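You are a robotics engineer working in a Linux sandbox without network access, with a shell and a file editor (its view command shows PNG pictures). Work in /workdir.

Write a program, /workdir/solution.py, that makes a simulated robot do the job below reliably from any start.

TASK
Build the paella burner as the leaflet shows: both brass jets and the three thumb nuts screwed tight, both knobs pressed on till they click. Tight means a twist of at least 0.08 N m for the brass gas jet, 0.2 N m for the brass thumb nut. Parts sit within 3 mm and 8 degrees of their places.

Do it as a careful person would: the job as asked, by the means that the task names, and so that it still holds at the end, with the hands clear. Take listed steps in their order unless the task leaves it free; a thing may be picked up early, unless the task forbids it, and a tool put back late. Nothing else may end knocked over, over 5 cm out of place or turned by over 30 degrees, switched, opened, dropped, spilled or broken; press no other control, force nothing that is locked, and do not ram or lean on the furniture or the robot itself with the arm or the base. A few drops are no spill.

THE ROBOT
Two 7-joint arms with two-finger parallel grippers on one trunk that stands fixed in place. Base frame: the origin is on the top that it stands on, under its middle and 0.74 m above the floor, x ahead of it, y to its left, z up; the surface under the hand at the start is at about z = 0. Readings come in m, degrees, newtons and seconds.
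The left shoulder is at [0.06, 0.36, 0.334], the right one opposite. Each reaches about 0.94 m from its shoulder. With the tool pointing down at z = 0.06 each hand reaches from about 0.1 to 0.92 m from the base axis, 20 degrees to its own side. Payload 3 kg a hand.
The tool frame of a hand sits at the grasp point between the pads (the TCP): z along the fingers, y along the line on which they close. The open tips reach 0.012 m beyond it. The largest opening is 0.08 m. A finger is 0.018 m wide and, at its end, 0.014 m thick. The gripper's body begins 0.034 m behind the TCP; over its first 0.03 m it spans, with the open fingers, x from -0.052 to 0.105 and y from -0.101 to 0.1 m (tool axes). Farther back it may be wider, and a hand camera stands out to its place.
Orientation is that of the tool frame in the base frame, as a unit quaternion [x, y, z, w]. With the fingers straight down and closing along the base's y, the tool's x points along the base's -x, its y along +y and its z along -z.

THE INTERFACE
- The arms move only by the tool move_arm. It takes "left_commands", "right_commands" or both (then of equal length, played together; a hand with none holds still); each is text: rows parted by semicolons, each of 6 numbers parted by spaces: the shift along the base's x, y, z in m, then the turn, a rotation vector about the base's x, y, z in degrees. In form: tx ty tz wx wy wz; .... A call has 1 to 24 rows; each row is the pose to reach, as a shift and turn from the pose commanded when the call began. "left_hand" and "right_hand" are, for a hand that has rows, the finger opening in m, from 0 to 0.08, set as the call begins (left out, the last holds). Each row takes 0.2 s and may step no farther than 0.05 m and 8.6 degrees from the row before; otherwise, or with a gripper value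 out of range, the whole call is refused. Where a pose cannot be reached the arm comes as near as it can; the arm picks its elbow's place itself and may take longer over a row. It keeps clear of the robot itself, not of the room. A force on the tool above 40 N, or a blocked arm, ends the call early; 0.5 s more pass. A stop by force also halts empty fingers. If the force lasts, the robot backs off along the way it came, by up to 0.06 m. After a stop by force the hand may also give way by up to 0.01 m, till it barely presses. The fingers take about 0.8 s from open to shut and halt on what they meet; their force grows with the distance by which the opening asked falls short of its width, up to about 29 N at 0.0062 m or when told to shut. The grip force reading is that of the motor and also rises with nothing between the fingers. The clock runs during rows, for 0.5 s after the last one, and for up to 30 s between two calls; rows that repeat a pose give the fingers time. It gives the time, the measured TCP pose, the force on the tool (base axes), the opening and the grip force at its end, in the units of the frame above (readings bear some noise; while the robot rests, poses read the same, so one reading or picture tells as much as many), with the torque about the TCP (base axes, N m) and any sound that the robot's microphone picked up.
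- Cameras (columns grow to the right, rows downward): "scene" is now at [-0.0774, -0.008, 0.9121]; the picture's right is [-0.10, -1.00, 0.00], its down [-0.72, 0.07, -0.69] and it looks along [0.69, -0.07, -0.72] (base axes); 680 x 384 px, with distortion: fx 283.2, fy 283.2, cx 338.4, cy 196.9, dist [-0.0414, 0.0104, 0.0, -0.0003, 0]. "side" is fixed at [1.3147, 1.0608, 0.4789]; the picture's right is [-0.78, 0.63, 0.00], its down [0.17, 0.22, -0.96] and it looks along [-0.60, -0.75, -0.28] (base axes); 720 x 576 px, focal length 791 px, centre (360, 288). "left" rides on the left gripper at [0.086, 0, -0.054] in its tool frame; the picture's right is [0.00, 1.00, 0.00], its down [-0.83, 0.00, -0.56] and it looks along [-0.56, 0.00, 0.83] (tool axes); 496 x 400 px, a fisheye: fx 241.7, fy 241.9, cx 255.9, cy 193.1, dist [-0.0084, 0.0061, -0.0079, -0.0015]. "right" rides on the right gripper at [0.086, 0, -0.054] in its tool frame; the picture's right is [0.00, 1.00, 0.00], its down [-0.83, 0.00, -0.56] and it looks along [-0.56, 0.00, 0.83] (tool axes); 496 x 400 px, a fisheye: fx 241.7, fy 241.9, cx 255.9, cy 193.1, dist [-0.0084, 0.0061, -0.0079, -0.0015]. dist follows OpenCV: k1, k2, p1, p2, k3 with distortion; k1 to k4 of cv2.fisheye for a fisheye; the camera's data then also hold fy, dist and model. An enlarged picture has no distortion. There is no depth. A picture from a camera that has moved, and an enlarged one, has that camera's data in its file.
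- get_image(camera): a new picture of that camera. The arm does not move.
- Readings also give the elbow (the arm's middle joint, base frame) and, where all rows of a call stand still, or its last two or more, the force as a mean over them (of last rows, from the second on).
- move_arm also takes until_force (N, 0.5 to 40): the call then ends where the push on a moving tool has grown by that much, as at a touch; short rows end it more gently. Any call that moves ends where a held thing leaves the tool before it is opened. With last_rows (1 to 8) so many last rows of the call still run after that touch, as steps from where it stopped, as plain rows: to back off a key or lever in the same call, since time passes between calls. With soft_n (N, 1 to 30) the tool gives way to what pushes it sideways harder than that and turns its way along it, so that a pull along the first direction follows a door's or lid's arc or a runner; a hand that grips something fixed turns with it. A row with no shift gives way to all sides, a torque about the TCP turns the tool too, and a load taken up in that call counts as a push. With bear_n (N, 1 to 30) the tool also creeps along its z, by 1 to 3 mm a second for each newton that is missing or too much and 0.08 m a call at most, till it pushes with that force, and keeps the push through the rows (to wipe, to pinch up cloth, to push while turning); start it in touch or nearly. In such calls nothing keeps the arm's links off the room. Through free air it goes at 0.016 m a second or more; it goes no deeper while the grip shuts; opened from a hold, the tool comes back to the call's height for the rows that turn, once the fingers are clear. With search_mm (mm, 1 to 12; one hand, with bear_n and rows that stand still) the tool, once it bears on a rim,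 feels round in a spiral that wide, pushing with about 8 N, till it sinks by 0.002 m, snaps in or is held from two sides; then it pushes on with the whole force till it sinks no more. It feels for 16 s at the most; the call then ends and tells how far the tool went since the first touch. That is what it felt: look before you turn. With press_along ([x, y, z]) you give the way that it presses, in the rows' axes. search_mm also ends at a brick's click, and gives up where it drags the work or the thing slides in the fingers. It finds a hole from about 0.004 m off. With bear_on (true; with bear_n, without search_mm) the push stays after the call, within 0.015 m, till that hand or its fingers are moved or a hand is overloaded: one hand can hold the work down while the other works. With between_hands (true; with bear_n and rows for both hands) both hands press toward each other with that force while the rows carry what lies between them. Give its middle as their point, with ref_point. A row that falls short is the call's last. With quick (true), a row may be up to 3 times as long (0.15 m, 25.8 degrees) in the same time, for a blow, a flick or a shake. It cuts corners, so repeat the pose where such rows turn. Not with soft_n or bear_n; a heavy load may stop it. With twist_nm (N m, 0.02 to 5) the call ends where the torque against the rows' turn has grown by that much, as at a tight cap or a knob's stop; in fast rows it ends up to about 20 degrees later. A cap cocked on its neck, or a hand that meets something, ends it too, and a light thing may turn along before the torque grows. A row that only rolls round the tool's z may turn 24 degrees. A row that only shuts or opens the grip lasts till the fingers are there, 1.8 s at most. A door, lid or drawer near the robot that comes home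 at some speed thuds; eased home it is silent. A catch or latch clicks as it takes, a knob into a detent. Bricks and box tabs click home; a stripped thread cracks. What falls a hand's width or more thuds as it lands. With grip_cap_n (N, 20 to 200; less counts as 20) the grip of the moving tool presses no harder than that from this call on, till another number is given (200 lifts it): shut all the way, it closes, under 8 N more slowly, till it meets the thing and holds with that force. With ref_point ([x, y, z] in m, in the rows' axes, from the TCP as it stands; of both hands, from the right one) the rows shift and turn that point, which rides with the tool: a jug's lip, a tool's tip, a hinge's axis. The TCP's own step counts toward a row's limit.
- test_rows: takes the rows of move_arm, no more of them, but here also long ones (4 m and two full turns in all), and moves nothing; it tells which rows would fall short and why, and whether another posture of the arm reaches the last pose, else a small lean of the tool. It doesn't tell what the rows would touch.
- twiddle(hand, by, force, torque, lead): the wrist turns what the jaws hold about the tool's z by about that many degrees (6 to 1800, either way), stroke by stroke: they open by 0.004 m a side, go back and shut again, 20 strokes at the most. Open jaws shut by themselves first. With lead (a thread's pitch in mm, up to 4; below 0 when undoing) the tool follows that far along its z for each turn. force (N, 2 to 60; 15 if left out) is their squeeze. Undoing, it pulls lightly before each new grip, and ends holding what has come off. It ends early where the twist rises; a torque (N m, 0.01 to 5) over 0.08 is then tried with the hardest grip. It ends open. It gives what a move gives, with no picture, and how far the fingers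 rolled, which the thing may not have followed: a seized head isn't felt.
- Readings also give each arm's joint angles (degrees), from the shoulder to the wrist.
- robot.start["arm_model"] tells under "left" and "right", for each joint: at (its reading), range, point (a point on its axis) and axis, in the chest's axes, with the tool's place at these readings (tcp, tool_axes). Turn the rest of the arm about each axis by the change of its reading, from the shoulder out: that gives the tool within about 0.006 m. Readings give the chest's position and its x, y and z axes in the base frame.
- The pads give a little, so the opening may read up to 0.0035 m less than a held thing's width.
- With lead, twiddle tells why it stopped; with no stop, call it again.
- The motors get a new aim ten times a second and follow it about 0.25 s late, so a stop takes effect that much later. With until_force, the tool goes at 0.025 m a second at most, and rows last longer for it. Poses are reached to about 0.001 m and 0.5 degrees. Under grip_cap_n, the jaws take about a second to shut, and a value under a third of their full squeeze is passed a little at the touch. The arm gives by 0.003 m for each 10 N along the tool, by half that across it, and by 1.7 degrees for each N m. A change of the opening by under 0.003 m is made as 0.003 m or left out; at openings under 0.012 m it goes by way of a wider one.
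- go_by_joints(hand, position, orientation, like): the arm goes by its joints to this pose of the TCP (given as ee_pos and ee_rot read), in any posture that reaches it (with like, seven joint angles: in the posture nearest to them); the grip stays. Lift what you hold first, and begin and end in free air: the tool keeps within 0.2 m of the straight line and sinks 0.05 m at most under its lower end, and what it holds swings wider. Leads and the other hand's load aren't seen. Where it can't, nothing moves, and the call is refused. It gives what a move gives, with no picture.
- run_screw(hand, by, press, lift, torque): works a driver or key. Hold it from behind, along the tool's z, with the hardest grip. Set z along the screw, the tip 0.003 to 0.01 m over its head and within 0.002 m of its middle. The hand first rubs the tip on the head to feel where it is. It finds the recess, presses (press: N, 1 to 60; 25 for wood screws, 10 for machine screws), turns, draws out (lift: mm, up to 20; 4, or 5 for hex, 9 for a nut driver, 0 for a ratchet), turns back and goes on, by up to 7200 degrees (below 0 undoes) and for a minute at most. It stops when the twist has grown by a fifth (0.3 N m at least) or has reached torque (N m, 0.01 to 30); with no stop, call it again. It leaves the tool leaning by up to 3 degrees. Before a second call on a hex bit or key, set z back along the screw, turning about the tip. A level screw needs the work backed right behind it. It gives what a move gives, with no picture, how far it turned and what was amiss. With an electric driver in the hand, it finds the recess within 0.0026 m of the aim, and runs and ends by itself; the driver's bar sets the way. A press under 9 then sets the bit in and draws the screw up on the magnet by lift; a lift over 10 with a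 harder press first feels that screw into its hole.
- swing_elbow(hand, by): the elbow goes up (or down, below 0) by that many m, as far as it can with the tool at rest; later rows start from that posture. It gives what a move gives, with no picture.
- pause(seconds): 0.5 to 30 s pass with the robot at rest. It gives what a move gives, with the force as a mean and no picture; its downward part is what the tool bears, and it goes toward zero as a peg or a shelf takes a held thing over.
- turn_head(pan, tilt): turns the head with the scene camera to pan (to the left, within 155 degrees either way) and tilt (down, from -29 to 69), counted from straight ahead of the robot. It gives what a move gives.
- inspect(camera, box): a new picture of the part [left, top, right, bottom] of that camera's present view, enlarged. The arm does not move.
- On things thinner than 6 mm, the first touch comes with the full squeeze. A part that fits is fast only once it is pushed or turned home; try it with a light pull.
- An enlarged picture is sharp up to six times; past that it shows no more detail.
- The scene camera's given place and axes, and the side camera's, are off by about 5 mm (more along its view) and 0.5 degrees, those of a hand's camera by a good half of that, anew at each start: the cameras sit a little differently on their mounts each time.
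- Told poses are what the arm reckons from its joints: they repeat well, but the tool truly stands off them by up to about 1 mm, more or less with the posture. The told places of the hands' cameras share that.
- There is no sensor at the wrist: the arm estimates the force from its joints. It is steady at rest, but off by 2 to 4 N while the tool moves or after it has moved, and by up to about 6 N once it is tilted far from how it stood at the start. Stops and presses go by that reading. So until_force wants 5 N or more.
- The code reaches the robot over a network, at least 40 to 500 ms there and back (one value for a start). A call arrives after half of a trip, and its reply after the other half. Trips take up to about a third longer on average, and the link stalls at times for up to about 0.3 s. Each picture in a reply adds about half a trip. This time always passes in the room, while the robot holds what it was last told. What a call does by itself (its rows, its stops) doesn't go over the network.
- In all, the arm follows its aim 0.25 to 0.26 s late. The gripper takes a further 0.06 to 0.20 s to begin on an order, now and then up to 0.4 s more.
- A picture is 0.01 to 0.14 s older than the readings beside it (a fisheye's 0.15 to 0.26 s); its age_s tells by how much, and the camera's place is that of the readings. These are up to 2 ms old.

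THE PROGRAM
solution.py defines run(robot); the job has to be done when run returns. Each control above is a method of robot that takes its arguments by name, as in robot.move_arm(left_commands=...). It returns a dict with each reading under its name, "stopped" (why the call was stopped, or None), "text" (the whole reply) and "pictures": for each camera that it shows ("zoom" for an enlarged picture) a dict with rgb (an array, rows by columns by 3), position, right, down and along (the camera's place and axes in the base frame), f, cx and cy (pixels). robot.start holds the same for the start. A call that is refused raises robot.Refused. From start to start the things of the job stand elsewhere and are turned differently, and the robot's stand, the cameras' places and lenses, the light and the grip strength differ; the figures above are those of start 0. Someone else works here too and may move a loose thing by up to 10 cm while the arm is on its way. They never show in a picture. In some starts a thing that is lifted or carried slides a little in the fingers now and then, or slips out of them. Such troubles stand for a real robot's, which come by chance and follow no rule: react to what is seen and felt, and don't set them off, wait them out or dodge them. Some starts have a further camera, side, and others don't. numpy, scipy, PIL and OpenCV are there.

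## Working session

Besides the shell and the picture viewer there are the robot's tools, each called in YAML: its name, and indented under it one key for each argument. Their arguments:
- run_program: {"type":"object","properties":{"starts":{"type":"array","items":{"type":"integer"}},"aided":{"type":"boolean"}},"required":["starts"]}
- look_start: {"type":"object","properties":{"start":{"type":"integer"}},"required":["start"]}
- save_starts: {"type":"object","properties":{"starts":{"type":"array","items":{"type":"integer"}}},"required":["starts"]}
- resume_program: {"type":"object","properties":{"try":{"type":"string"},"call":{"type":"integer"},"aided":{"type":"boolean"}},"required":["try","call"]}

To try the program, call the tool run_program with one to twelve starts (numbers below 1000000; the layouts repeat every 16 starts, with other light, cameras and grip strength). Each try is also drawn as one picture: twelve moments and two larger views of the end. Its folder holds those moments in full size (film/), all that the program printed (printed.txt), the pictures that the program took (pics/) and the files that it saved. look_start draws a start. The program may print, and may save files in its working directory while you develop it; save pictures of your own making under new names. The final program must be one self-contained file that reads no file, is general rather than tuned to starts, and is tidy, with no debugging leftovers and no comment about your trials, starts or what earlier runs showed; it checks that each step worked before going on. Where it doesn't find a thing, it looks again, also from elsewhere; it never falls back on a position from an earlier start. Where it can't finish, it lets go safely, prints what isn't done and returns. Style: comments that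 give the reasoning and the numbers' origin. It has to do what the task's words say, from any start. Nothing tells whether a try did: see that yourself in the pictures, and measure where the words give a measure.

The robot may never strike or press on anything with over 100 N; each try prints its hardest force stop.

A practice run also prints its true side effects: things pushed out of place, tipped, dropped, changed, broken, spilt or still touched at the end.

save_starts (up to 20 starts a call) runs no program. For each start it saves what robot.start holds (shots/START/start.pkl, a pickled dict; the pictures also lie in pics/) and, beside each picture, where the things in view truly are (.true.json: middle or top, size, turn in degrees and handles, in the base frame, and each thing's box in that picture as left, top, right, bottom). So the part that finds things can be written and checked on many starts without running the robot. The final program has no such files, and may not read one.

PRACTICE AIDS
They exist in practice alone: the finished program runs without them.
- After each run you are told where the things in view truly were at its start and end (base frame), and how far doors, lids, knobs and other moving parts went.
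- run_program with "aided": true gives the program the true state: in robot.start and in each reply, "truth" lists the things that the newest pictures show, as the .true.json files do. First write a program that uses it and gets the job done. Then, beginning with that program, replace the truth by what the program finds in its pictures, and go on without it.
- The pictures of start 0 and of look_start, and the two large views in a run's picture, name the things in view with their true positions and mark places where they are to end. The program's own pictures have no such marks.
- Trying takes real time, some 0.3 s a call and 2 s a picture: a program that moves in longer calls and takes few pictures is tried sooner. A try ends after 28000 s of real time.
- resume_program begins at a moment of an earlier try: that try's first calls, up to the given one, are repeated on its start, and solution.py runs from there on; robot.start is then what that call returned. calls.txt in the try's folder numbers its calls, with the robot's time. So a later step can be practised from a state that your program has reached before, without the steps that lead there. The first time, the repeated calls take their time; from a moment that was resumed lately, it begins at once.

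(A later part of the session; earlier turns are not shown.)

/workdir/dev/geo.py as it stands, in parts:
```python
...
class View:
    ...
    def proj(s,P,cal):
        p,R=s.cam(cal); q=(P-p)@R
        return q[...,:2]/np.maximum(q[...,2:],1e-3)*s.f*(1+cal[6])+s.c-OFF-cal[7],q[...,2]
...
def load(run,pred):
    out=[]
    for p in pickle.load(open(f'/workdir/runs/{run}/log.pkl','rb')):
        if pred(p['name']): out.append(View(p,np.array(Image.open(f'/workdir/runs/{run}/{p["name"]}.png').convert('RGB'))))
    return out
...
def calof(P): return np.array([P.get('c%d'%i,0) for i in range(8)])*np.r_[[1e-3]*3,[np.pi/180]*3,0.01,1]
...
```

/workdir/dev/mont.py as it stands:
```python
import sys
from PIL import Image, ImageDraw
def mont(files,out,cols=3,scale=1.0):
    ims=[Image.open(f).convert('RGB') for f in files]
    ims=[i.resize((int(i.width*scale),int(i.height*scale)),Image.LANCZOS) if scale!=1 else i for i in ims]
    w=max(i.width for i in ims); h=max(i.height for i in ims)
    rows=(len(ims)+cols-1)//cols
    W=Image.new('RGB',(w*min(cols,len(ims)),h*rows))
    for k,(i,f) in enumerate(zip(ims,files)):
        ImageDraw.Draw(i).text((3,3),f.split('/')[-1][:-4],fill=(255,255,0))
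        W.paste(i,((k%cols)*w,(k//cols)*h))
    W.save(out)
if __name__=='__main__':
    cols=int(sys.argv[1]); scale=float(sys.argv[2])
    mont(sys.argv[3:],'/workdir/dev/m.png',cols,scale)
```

View /workdir/dev/m.png

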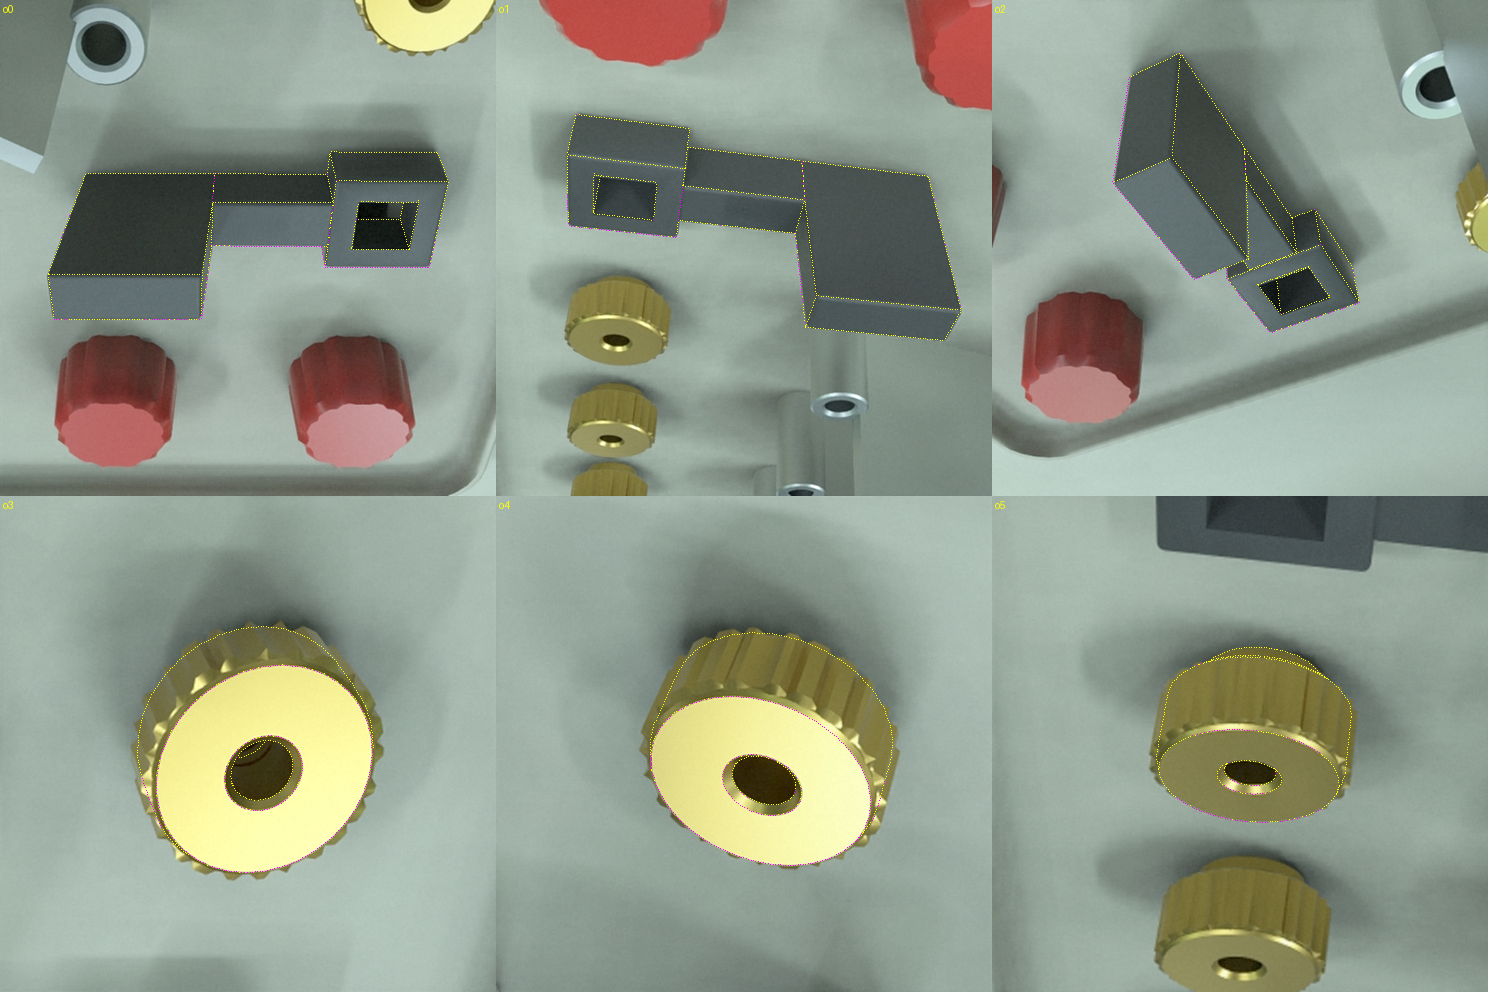

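```bash
cd /workdir; head -50 runs/008_start1/printed.txt | cut -c1-220; ls runs/006_start1/pics | head -5; python3 - <<'E'
import pickle,numpy as np
for p in pickle.load(open('runs/006_start1/log.pkl','rb')):
    if p['name'] in('b0_w','b1_w','b1_0','b1_6','jet0','ring4_w','fing0','fing80','guard0_w'): print(p['name'],p['box'],p['f'],p['cx'],p['cy'],[k for k in p if k not in('left_pos','right_pos')][:9])
s=pickle.load(open('shots/0/start.pkl','rb'));print(s['arm_model']['left'])
for i in range(16):
    s=pickle.load(open(f'shots/{i}/start.pkl','rb'));print(i,s['left_ee_pos'],s['right_ee_pos'],s['chest position'],list(s['pictures']),s['head pan, tilt'])
E
python3 -c "import scipy,cv2,numpy;print(scipy.__version__,cv2.__version__,numpy.__version__)"
```

```text
big 5.9 err [-0.5  0.  -0.1] yaw 0.16 [0.0, -0.002] [-2.1, -0.8, 0.9] None
   pause 7.2 err [-0.5  0.2 -0.1] yaw -0.08 [0.0, 0.002] [-2.3, -0.9, 0.8] None
   pause 8.5 err [-0.5  0.2 -0.1] yaw -0.08 [0.0, 0.002] [-2.3, -0.8, 0.6] None
   pause 9.8 err [-0.5  0.2 -0.1] yaw -0.08 [0.0, 0.002] [-2.2, -1.0, 0.7] None
   pause 11.1 err [-0.5  0.2 -0.1] yaw -0.08 [0.0, 0.002] [-2.3, -1.0, 0.8] None
down50 12.5 err [-0.4  0.3  0. ] yaw 0.00 [-0.001, -0.001] [-0.8, -0.7, 1.8] None
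   pause 13.8 err [-0.4  0.2  0.1] yaw -0.08 [0.001, 0.001] [0.0, -0.4, 1.4] None
   pause 15.1 err [-0.4  0.2  0.1] yaw -0.08 [0.001, 0.001] [-0.2, -0.5, 1.3] None
   pause 16.4 err [-0.4  0.2  0.1] yaw -0.08 [0.001, 0.001] [0.0, -0.5, 1.3] None
down20 slow 18.6 err [-0.2  0.2 -0.2] yaw -0.08 [0.001, 0.001] [-1.0, 0.3, 1.3] None
   pause 19.9 err [-0.2  0.2 -0.2] yaw -0.08 [0.001, 0.001] [-0.8, 0.5, 1.2] None
   pause 21.2 err [-0.2  0.2 -0.2] yaw -0.08 [0.001, 0.001] [-0.9, 0.5, 1.5] None
x+.5 22.4 err [-0.2  0.2 -0.1] yaw -0.08 [0.001, 0.001] [-1.3, -0.3, 1.7] None
   pause 23.7 err [-0.2  0.2  0. ] yaw -0.08 [0.001, 0.001] [-1.3, -0.3, 1.7] None
y-.5 24.9 err [-0.1 -0.5  0. ] yaw -0.08 [0.001, 0.001] [-1.4, -0.4, 1.3] None
   pause 26.2 err [-0.1 -0.5  0. ] yaw -0.08 [0.001, 0.001] [-1.2, -0.5, 1.3] None
.2 .2 27.4 err [ 0.1 -0.7  0. ] yaw -0.08 [0.001, 0.001] [-1.4, -0.4, 1.1] None
   pause 28.7 err [ 0.1 -0.7  0. ] yaw -0.08 [0.001, 0.001] [-1.4, -0.5, 1.2] None
yaw.5 29.9 err [ 0.1 -0.2  0. ] yaw -0.18 [-0.001, -0.001] [-0.6, 0.3, 1.3] None
   pause 31.2 err [ 0.   0.1 -0.1] yaw -0.18 [-0.001, -0.001] [-0.5, 0.2, 1.3] None
down10 34.0 err [0.  0.2 0.2] yaw -0.18 [-0.001, -0.001] [-1.4, -0.3, 2.2] None
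   pause 35.3 err [0.  0.2 0.3] yaw -0.18 [-0.001, -0.001] [-1.4, -0.2, 2.1] None
yaw 37.8 err [0.1 0.1 0.1] yaw 0.13 [0.0, 0.002] [-2.1, -1.0, 1.0] None
   pause 39.1 err [0.2 0.2 0.1] yaw 0.02 [0.0, 0.002] [-2.5, -1.0, 0.8] None
   pause 40.5 err [0.2 0.2 0.1] yaw 0.02 [0.0, 0.002] [-2.5, -0.9, 1.1] None
yaw 41.9 err [0.1 0.3 0.1] yaw 0.16 [0.001, 0.0] [-1.9, -0.9, 1.2] None
   pause 43.1 err [0.1 0.4 0.1] yaw -0.16 [-0.001, 0.0] [-2.1, -0.4, 1.5] None
   pause 44.5 err [0.1 0.4 0.1] yaw -0.16 [-0.001, 0.0] [-1.9, -0.3, 1.5] None
toJ 46.5 err [ 0.  -0.4  0. ] yaw -0.08 [0.001, -0.001] [-3.5, -0.4, 3.1] None
   pause 47.8 err [-0.1  0.3  0.3] yaw -0.08 [0.0, -0.001] [-3.4, -0.2, 2.6] None
down 51.0 err [-0.4 -0.2  0.5] yaw -0.16 [-0.001, -0.002] [-2.7, -2.3, 2.8] None
   pause 52.3 err [-0.4 -0.2  0.5] yaw -0.16 [0.0, -0.001] [-2.5, -2.3, 2.8] None
shut 53.7 err [-0.4 -0.2  0.5] yaw -0.16 [0.0, -0.001] [-2.7, -2.3, 2.9] None
up 55.3 err [-0.7  0.1 -0.1] yaw -0.16 [0.0, -0.002] [-2.7, -0.1, -0.7] None
over 59.3 err [-0.1 -1.  -0.1] yaw -0.02 [-0.003, -0.002] [-0.6, 0.0, 1.8] None
hover 63.5 err [-0.   0.1 -0.3] yaw -0.02 [0.001, -0.002] [-1.9, -1.6, 1.9] None
   pause 64.8 err [-0.1  0.  -0.3] yaw -0.02 [0.001, -0.002] [-1.8, -1.4, 1.9] None
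touch 67.7 err [-0.2 -0.1  4.4] yaw -0.02 [0.0, -0.001] [-1.0, -0.5, 3.0] stopped in row 11 (right hand): the force on the tool changed by as much as was asked; the commanded pose now lies on the row's line, as far along
touch t 67.7 [0.5749, -0.031, 0.0352] yaw 145.0 w 0.0142 gf 31.9 F [-1.0, -0.5, 3.0] T [0.22, -0.11, 0.35] stop stopped in row 11 (right hand): the force on the tool changed by as much as was asked; the commanded pose no
tw0 t 74.6 [0.5754, -0.0308, 0.0352] yaw 70.0 w 0.0245 gf 0.0 F [-1.1, -2.1, 0.4] T [0.38, -0.15, 0.14] stop None ['fingers rolled: 75.0', 'strokes: 2']
tw1 t 84.6 [0.5749, -0.0311, 0.0348] yaw 70.0 w 0.0241 gf 0.1 F [-2.2, -2.0, 1.9] T [0.39, -0.35, 0.01] stop None ['fingers rolled: 75.0', 'strokes: 2']
tw2 t 94.0 [0.575, -0.0309, 0.0351] yaw 70.0 w 0.0243 gf 0.2 F [-2.0, -2.4, 2.4] T [0.36, -0.17, 0.22] stop None ['fingers rolled: 75.0', 'strokes: 2']
tw3 t 103.0 [0.5748, -0.0312, 0.0346] yaw 69.8 w 0.0245 gf 0.2 F [-0.7, -3.0, 1.4] T [0.6, -0.3, -0.01] stop None ['fingers rolled: 75.0', 'strokes: 2']
tw4 t 112.7 [0.5749, -0.0308, 0.0353] yaw 70.0 w 0.0241 gf 0.0 F [-1.8, -0.9, 2.2] T [0.13, -0.25, -0.07] stop None ['fingers rolled: 75.0', 'strokes: 2']
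tw5 t 122.0 [0.5748, -0.0314, 0.0345] yaw 70.0 w 0.0243 gf 0.2 F [-2.0, -1.2, 1.2] T [0.29, -0.37, 0.01] stop None ['fingers rolled: 75.0', 'strokes: 2']
tw6 t 131.1 [0.5747, -0.0312, 0.0346] yaw 69.9 w 0.0245 gf 0.1 F [-2.6, -1.8, 1.4] T [0.39, -0.36, 0.02] stop None ['fingers rolled: 75.0', 'strokes: 2']
tw7 t 140.7 [0.5748, -0.0314, 0.0341] yaw 70.0 w 0.0241 gf 0.0 F [-3.3, -1.9, 1.9] T [0.47, -0.43, 0.02] stop None ['fingers rolled: 75.0', 'strokes: 2']
tw8 t 149.8 [0.5748, -0.0312, 0.0344] yaw 69.9 w 0.0241 gf 0.0 F [-1.3, -1.1, 1.4] T [0.23, -0.28, 0.11] stop None ['fingers rolled: 75.0', 'strokes: 2']
tw9 t 159.1 [0.5748, -0.0314, 0.0336] yaw 70.2 w 0.0245 gf 0.1 F [-1.0, -1.1, 0.4] T [0.28, -0.23, 0.25] stop None ['fingers rolled: 75.0', 'strokes: 2']
tw10 t 169.2 [0.575, -0.0309, 0.0337] yaw 69.9 w 0.0239 gf 0.1 F [-3.6, -1.1, 0.3] T [0.37, -0.47, 0.14] stop None ['fingers rolled: 75.0', 'strokes: 2']
000_left.json
000_left.png
000_right.json
000_right.png
000_scene.json
b0_w [108, 46, 402, 340] 297.9 249.9 248.1 ['position', 'right', 'down', 'along', 'f', 'cx', 'cy', 'age_s', 'name']
b1_w [91, 0, 421, 325] 210.2 247.5 313.5 ['position', 'right', 'down', 'along', 'f', 'cx', 'cy', 'age_s', 'name']
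b1_0 [192, 0, 322, 91] 685.8 243.3 770.6 ['position', 'right', 'down', 'along', 'f', 'cx', 'cy', 'age_s', 'name']
b1_6 [215, 218, 296, 298] 1357.3 250.0 -140.5 ['position', 'right', 'down', 'along', 'f', 'cx', 'cy', 'age_s', 'name']
jet0 [227, 164, 285, 221] 1850.3 247.3 252.4 ['position', 'right', 'down', 'along', 'f', 'cx', 'cy', 'age_s', 'name']
ring4_w [144, 82, 365, 303] 462.1 251.5 249.3 ['position', 'right', 'down', 'along', 'f', 'cx', 'cy', 'age_s', 'name']
guard0_w [154, 93, 355, 294] 523.8 251.8 246.8 ['position', 'right', 'down', 'along', 'f', 'cx', 'cy', 'age_s', 'name']
fing80 [150, 220, 362, 390] 387.6 247.5 -4.0 ['position', 'right', 'down', 'along', 'f', 'cx', 'cy', 'age_s', 'name']
fing0 [206, 240, 306, 340] 965.6 247.3 -189.8 ['position', 'right', 'down', 'along', 'f', 'cx', 'cy', 'age_s', 'name']
{'at': [-1.0, -10.65, 1.35, 143.44, 0.26, 47.21, 0.07], 'range': [[-164.0, 164.0], [-99.0, 99.0], [-164.0, 164.0], [6.0, 174.0], [-164.0, 164.0], [-33.0, 179.0], [-209.0, 119.0]], 'point': [[0.06, 0.36, 0.0], [0.06, 0.36, 0.0], [0.0016, 0.359, 0.3106], [0.0827, 0.3585, 0.3258], [0.4205, 0.3574, 0.1255], [0.4205, 0.3574, 0.1255], [0.5085, 0.3573, 0.0185]], 'axis': [[0.0, 0.0, -1.0], [-0.0175, 0.9998, 0.0], [0.1847, 0.0032, -0.9828], [0.0056, 1.0, 0.0043], [-0.7338, 0.0012, 0.6793], [0.0026, 1.0, 0.0011], [0.0001, -0.0011, 1.0]], 'slides': [False, False, False, False, False, False, False], 'tcp': [0.5085, 0.3574, -0.0815], 'tool_axes': [[-1.0, 0.0013, 0.0001], [0.0013, 1.0, 0.0011], [-0.0001, 0.0011, -1.0]]}
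0 [0.5083, 0.3574, 0.2525] [0.609, -0.0219, 0.2897] [-0.0001, -0.0001, 0.3339] ['scene', 'right', 'left', 'side'] [-5.5, 46.0]
1 [0.4624, 0.2766, 0.2997] [0.6763, -0.1631, 0.326] [0.0, 0.0, 0.3341] ['scene', 'right', 'left', 'side'] [-4.0, 54.4]
2 [0.4463, 0.3401, 0.352] [0.5713, -0.1128, 0.2599] [-0.0002, -0.0, 0.3341] ['scene', 'right', 'left', 'side'] [6.9, 56.4]
3 [0.5023, 0.2966, 0.2757] [0.5975, -0.1752, 0.3175] [-0.0001, -0.0001, 0.3341] ['scene', 'right', 'left', 'side'] [-3.9, 54.1]
4 [0.514, 0.2808, 0.3372] [0.5822, -0.1371, 0.2738] [0.0001, 0.0, 0.334] ['scene', 'right', 'left', 'side'] [-0.7, 56.0]
5 [0.5418, 0.3075, 0.2963] [0.64, -0.1967, 0.2709] [-0.0004, -0.0001, 0.334] ['scene', 'right', 'left', 'side'] [-8.4, 54.8]
6 [0.4901, 0.2999, 0.3045] [0.4982, -0.2077, 0.259] [-0.0002, -0.0, 0.334] ['scene', 'right', 'left', 'side'] [-13.8, 56.4]
7 [0.5009, 0.4475, 0.2837] [0.5141, -0.0259, 0.303] [-0.0001, -0.0002, 0.3338] ['scene', 'right', 'left', 'side'] [5.4, 56.6]
8 [0.5617, 0.252, 0.3279] [0.623, -0.2018, 0.26] [0.0, -0.0, 0.3341] ['scene', 'right', 'left', 'side'] [-1.3, 55.1]
9 [0.462, 0.253, 0.3163] [0.4988, -0.1312, 0.3514] [-0.0001, -0.0001, 0.334] ['scene', 'right', 'left', 'side'] [-7.1, 54.8]
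10 [0.4696, 0.2729, 0.3428] [0.4848, -0.1947, 0.2792] [-0.0, 0.0001, 0.3338] ['scene', 'right', 'left', 'side'] [-8.8, 54.3]
11 [0.4901, 0.2886, 0.2956] [0.6553, -0.2112, 0.2923] [0.0, -0.0, 0.3339] ['scene', 'right', 'left', 'side'] [-3.3, 55.2]
12 [0.4912, 0.2466, 0.2746] [0.5213, -0.2057, 0.2565] [-0.0, -0.0003, 0.334] ['scene', 'right', 'left', 'side'] [-13.3, 54.0]
13 [0.4743, 0.3903, 0.3238] [0.6392, -0.1279, 0.3332] [0.0, -0.0001, 0.3339] ['scene', 'right', 'left', 'side'] [2.0, 55.0]
14 [0.5213, 0.3439, 0.2825] [0.5021, -0.2097, 0.3202] [0.0001, -0.0001, 0.334] ['scene', 'right', 'left', 'side'] [2.0, 56.6]
15 [0.5752, 0.3768, 0.3132] [0.5445, -0.2033, 0.3372] [-0.0, 0.0, 0.3339] ['scene', 'right', 'left', 'side'] [-10.9, 53.8]
1.16.1 4.12.0 2.3.5
```

```bash
cd /workdir/dev; python3 mont.py 3 0.75 $(for i in 0 1 2 3 5 8 10 13 15; do ls ../shots/$i/pics/*scene.png; done)
```

```text
(no output)
```

View /workdir/dev/m.png

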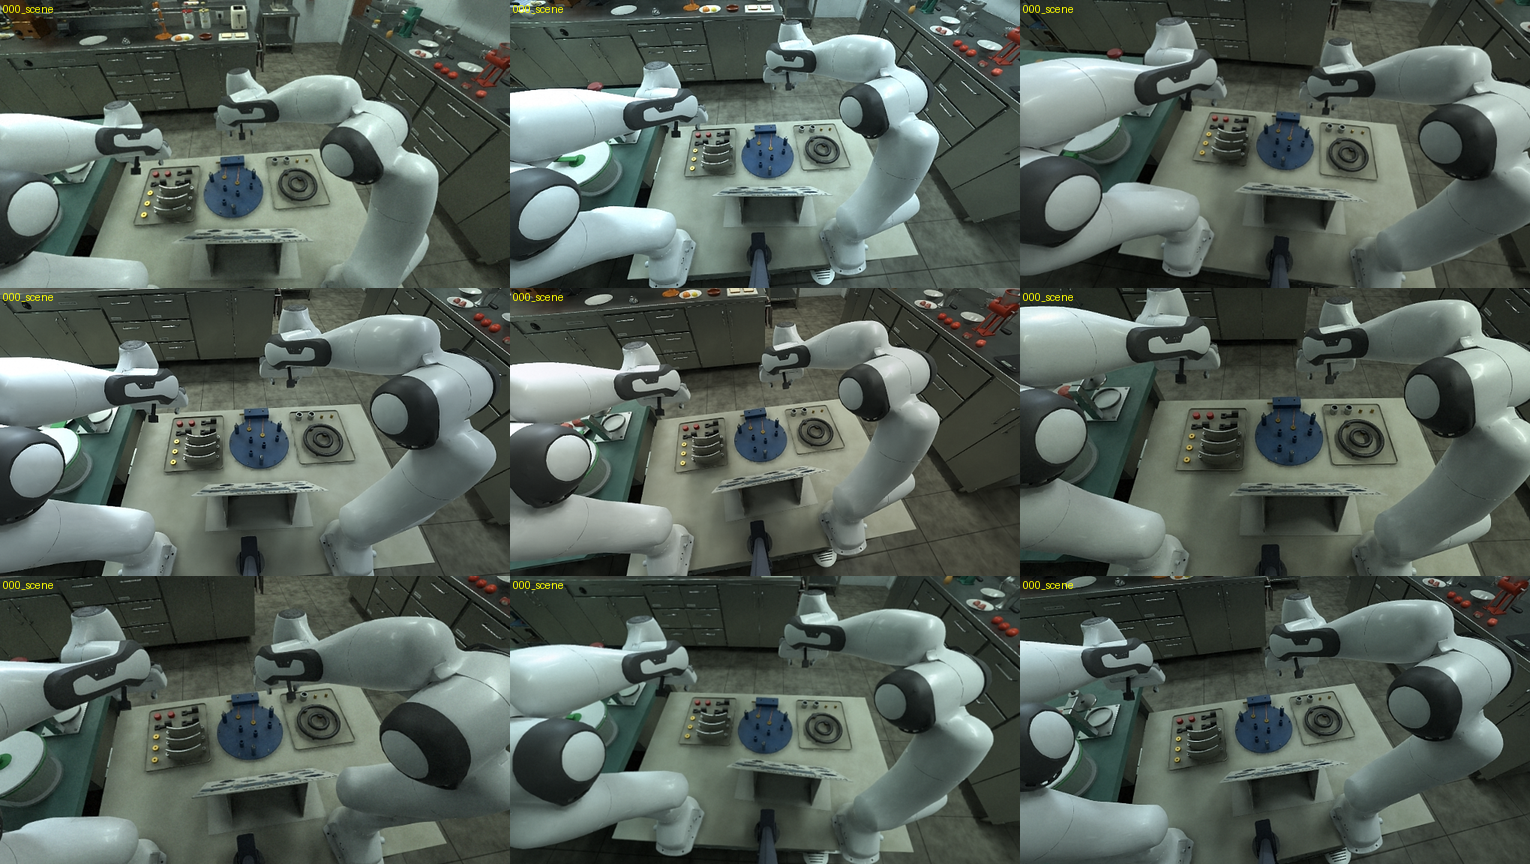

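```bash
cd /workdir/dev; cat > t6.py <<'E'
import pickle,numpy as np,cv2,json,glob
from PIL import Image
ims=[]
for i in range(16):
    s=pickle.load(open(f'../shots/{i}/start.pkl','rb')); p=s['pictures']['scene']
    T=json.load(open(glob.glob(f'../shots/{i}/pics/*scene.true.json')[0]))['things']
    b=[t for t in T if 'base' in t['name']][0]
    xs=np.arange(0.1,0.45,0.002); ys=np.arange(0.35,-0.45,-0.002)
    X,Y=np.meshgrid(xs[::-1],ys,indexing='ij'); P=np.stack([X,Y,0*X],-1).reshape(-1,3)
    R=np.array([p['right'],p['down'],p['along']]); q=(P-p['position'])@R.T
    K=np.array([[p['f'],0,p['cx']],[0,p['fy'],p['cy']],[0,0,1]])
    uv=cv2.projectPoints(q,np.zeros(3),np.zeros(3),K,np.array(p['dist']))[0].reshape(X.shape+(2,)).astype(np.float32)
    im=cv2.remap(p['rgb'],uv[...,0],uv[...,1],cv2.INTER_CUBIC)
    for x in (0.3,0.25,0.2): im[int((0.448-x)/0.002),::6]=(255,0,0)
    im[int((0.448-(b['centre'][0]-0.027-0.146))/0.002),::3]=(255,255,0)
    cv2.putText(im,'%d %.3f %.3f'%(i,b['centre'][0]-0.027,b['centre'][1]),(2,12),0,0.45,(255,255,0))
    ims.append(im)
Image.fromarray(np.vstack([np.hstack(ims[k:k+4]) for k in range(0,16,4)])).save('m.png')
E
python3 t6.py; python3 mont.py 3 0.7 $(for i in 1 2 5 7 10 13; do ls ../shots/$i/pics/*side.png; done) ; cp m.png m1.png; python3 t6.py
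```

```text
(no output)
```

View /workdir/dev/m.png

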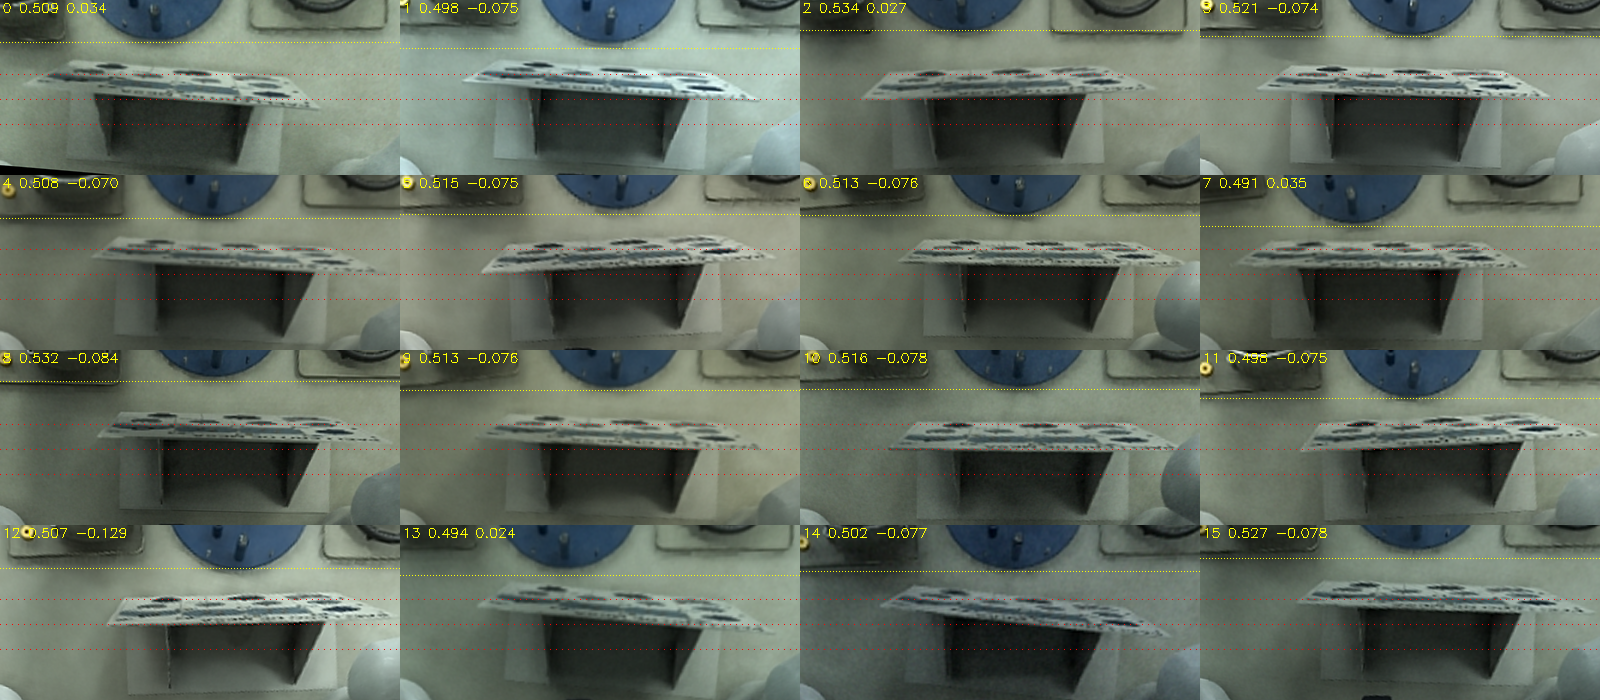

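View /workdir/dev/m1.png

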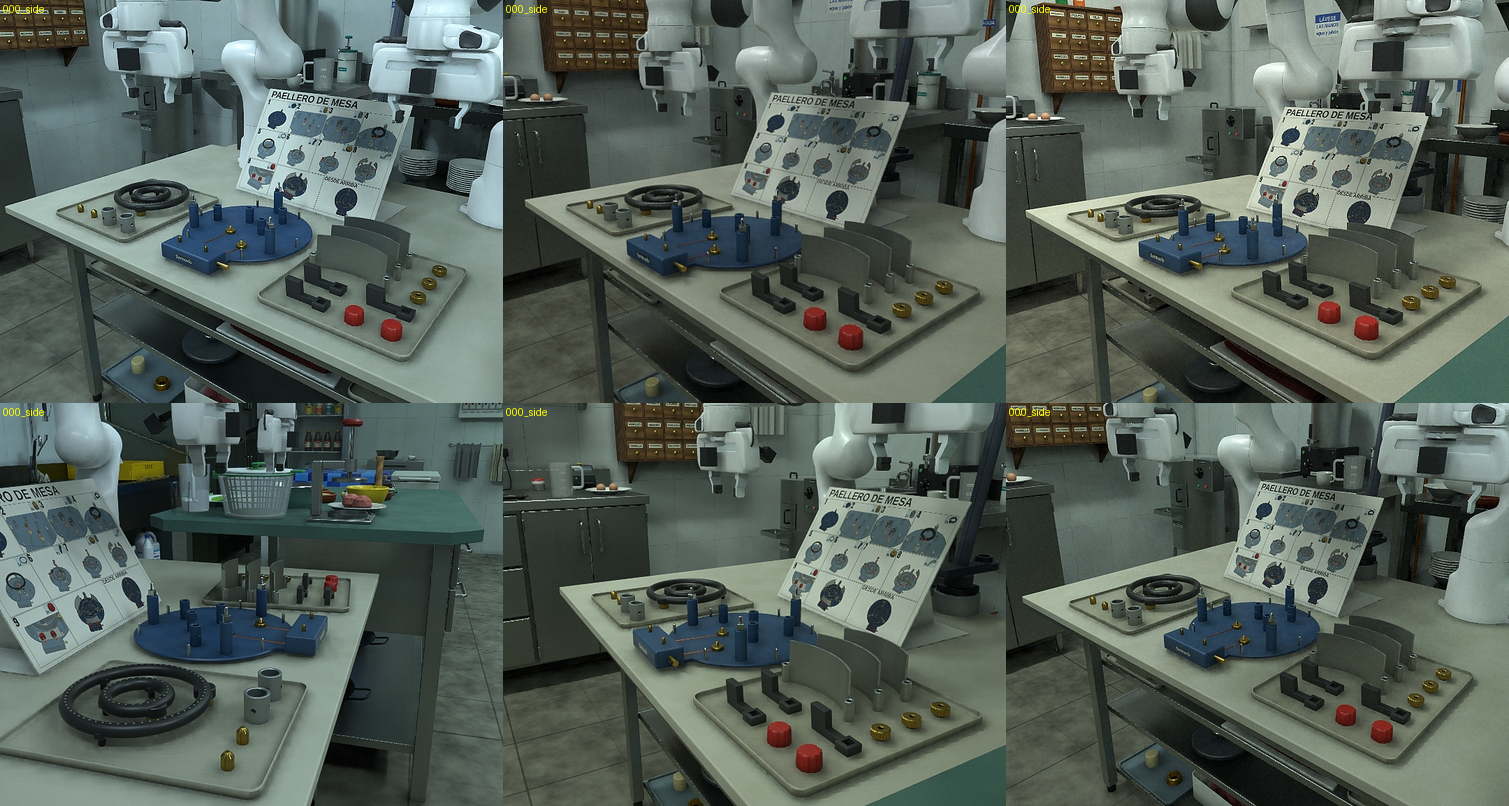

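```bash
cd /workdir/dev; ls ../runs/007_start1 ../runs/008_start1 | tr '\n' ' '; R=../runs/006_start1; python3 mont.py 4 0.8 $R/jet0.png $R/jet1.png $R/jet3.png $R/knob0.png $R/col0.png $R/col2.png $R/col3.png $R/knob4.png ../runs/008_start1/jet_tw0.png ../runs/008_start1/jet_tw9.png ../runs/008_start1/end.png $R/fing15.png
```

```text
../runs/007_start1: calls.txt film film.png hc.png hcf.png hx.png hxf.png hy.png hyf.png jet_held.png jet_hover.png jet_open.png jet_over.png jet_shut.png jet_touch.png jet_tw0.png jet_tw1.png jet_tw2.png log.pkl pics printed.txt s_over.png solution.py  ../runs/008_start1: calls.txt end.png film film.png jet_tw0.png jet_tw12.png jet_tw15.png jet_tw16.png jet_tw3.png jet_tw6.png jet_tw9.png log.pkl pics printed.txt s_end.png solution.py 
```

View /workdir/dev/m.png

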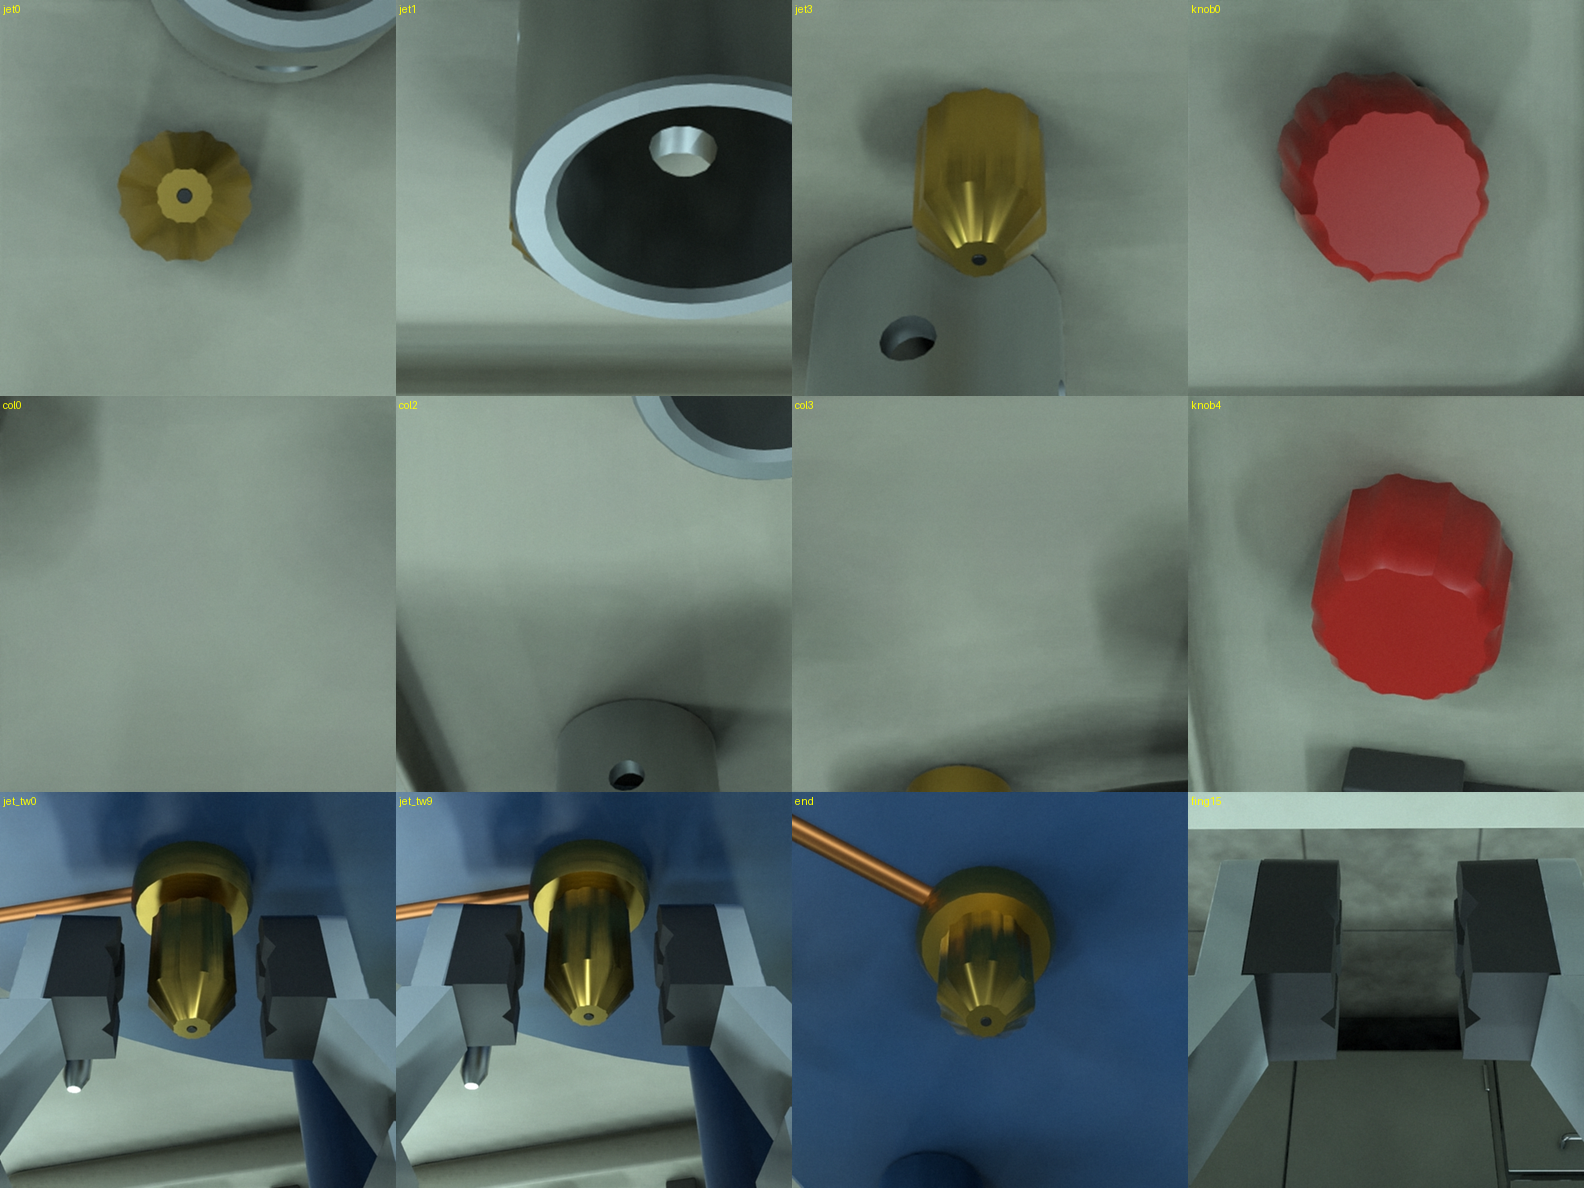

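```bash
cd /workdir/dev; cat > t7.py <<'E'
from mparts import *
import matplotlib; matplotlib.use('Agg'); import matplotlib.pyplot as plt
CR=dict(c0=0.541,c1=0.811,c2=1.072,c3=0.106,c4=0.377,c5=-0.259)
P0=pickle.load(open('Pl.pkl','rb')); CL={k:v for k,v in P0.items() if k[0]=='c' and len(k)==2}
vs={v.name:v for v in load('006_start1',lambda n:n[:4] in('knob','jet0','jet2','jet3','nut0','nut1'))}
fig,ax=plt.subplots(4,1,figsize=(16,12))
for a,(nm,C,c,z,r0,r1) in zip(ax,[('jet0',CR,(657.6,-420.3),4.7+13.7,5.5,9),('knob0',CL,(658.9,328.94),3.6+20.9,11,17),('knob1',CL,(658.9,328.94),3.6+20.9,11,17),('nut0',CL,(544.95,329.29),3.6+13.5,10,15)]):
    v=vs[nm]; th=np.radians(np.arange(0,360,0.25)); r=np.linspace(r1,r0,160)
    X=np.stack([c[0]+r[:,None]*np.cos(th),c[1]+r[:,None]*np.sin(th),z+0*r[:,None]*th],-1)*1e-3
    uv=v.proj(X,calof(C))[0].astype(np.float32)
    a.imshow((cv2.remap(v.rgb,uv[...,0],uv[...,1],cv2.INTER_CUBIC)/255.)**.7,extent=(0,360,r0,r1),aspect='auto'); a.set_xticks(np.arange(0,361,15))
plt.tight_layout(); plt.savefig('m.png',dpi=95)
E
python3 t7.py
```

```text
Traceback (most recent call last):
  File "/workdir/dev/t7.py", line 2, in <module>
    import matplotlib; matplotlib.use('Agg'); import matplotlib.pyplot as plt
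    ^^^^^^^^^^^^^^^^^
ModuleNotFoundError: No module named 'matplotlib'
```

View /workdir/dev/m.png

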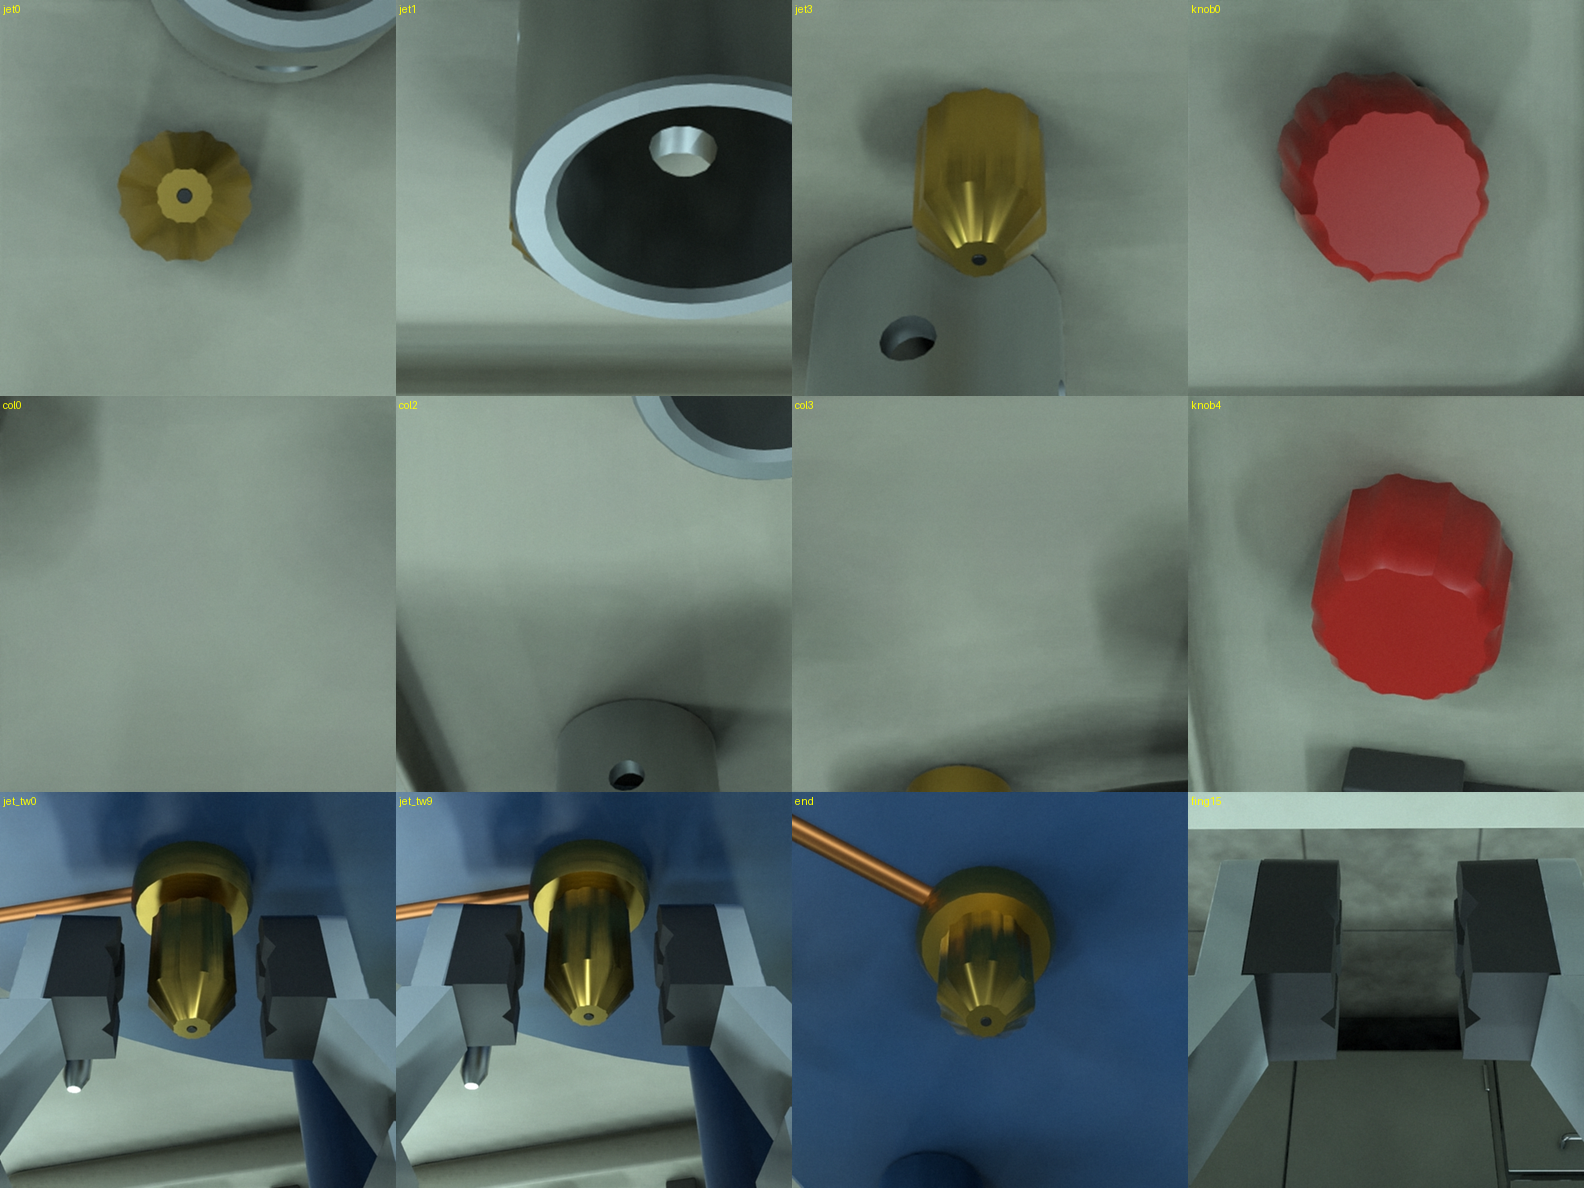

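```bash
cd /workdir/dev; cat > t7.py <<'E'
from mparts import *
CR=dict(c0=0.541,c1=0.811,c2=1.072,c3=0.106,c4=0.377,c5=-0.259)
P0=pickle.load(open('Pl.pkl','rb')); CL={k:v for k,v in P0.items() if k[0]=='c' and len(k)==2}
vs={v.name:v for v in load('006_start1',lambda n:n[:4] in('knob','jet0','jet2','jet3','nut0','nut1'))}
ims=[]
for (nm,C,c,z,r0,r1) in [('jet0',CR,(657.6,-420.3),4.7+13.7,5,9),('knob0',CL,(658.9,328.94),3.6+20.9,11,15),('knob1',CL,(658.9,328.94),3.6+20.9,11,15),('nut0',CL,(544.95,329.29),3.6+13.5,10,14)]:
    v=vs[nm]; th=np.radians(np.arange(0,360,0.25)); r=np.linspace(r1,r0,161)
    X=np.stack([c[0]+r[:,None]*np.cos(th),c[1]+r[:,None]*np.sin(th),z+0*r[:,None]*th],-1)*1e-3
    uv=v.proj(X,calof(C))[0].astype(np.float32)
    im=(255*(cv2.remap(v.rgb,uv[...,0],uv[...,1],cv2.INTER_CUBIC)/255.)**.7).astype(np.uint8)
    im[::40,::6]=255; im[::5,::120]=255; ims.append(im)
Image.fromarray(np.vstack(ims)).save('m.png')
E
python3 t7.py
```

```text
(no output)
```

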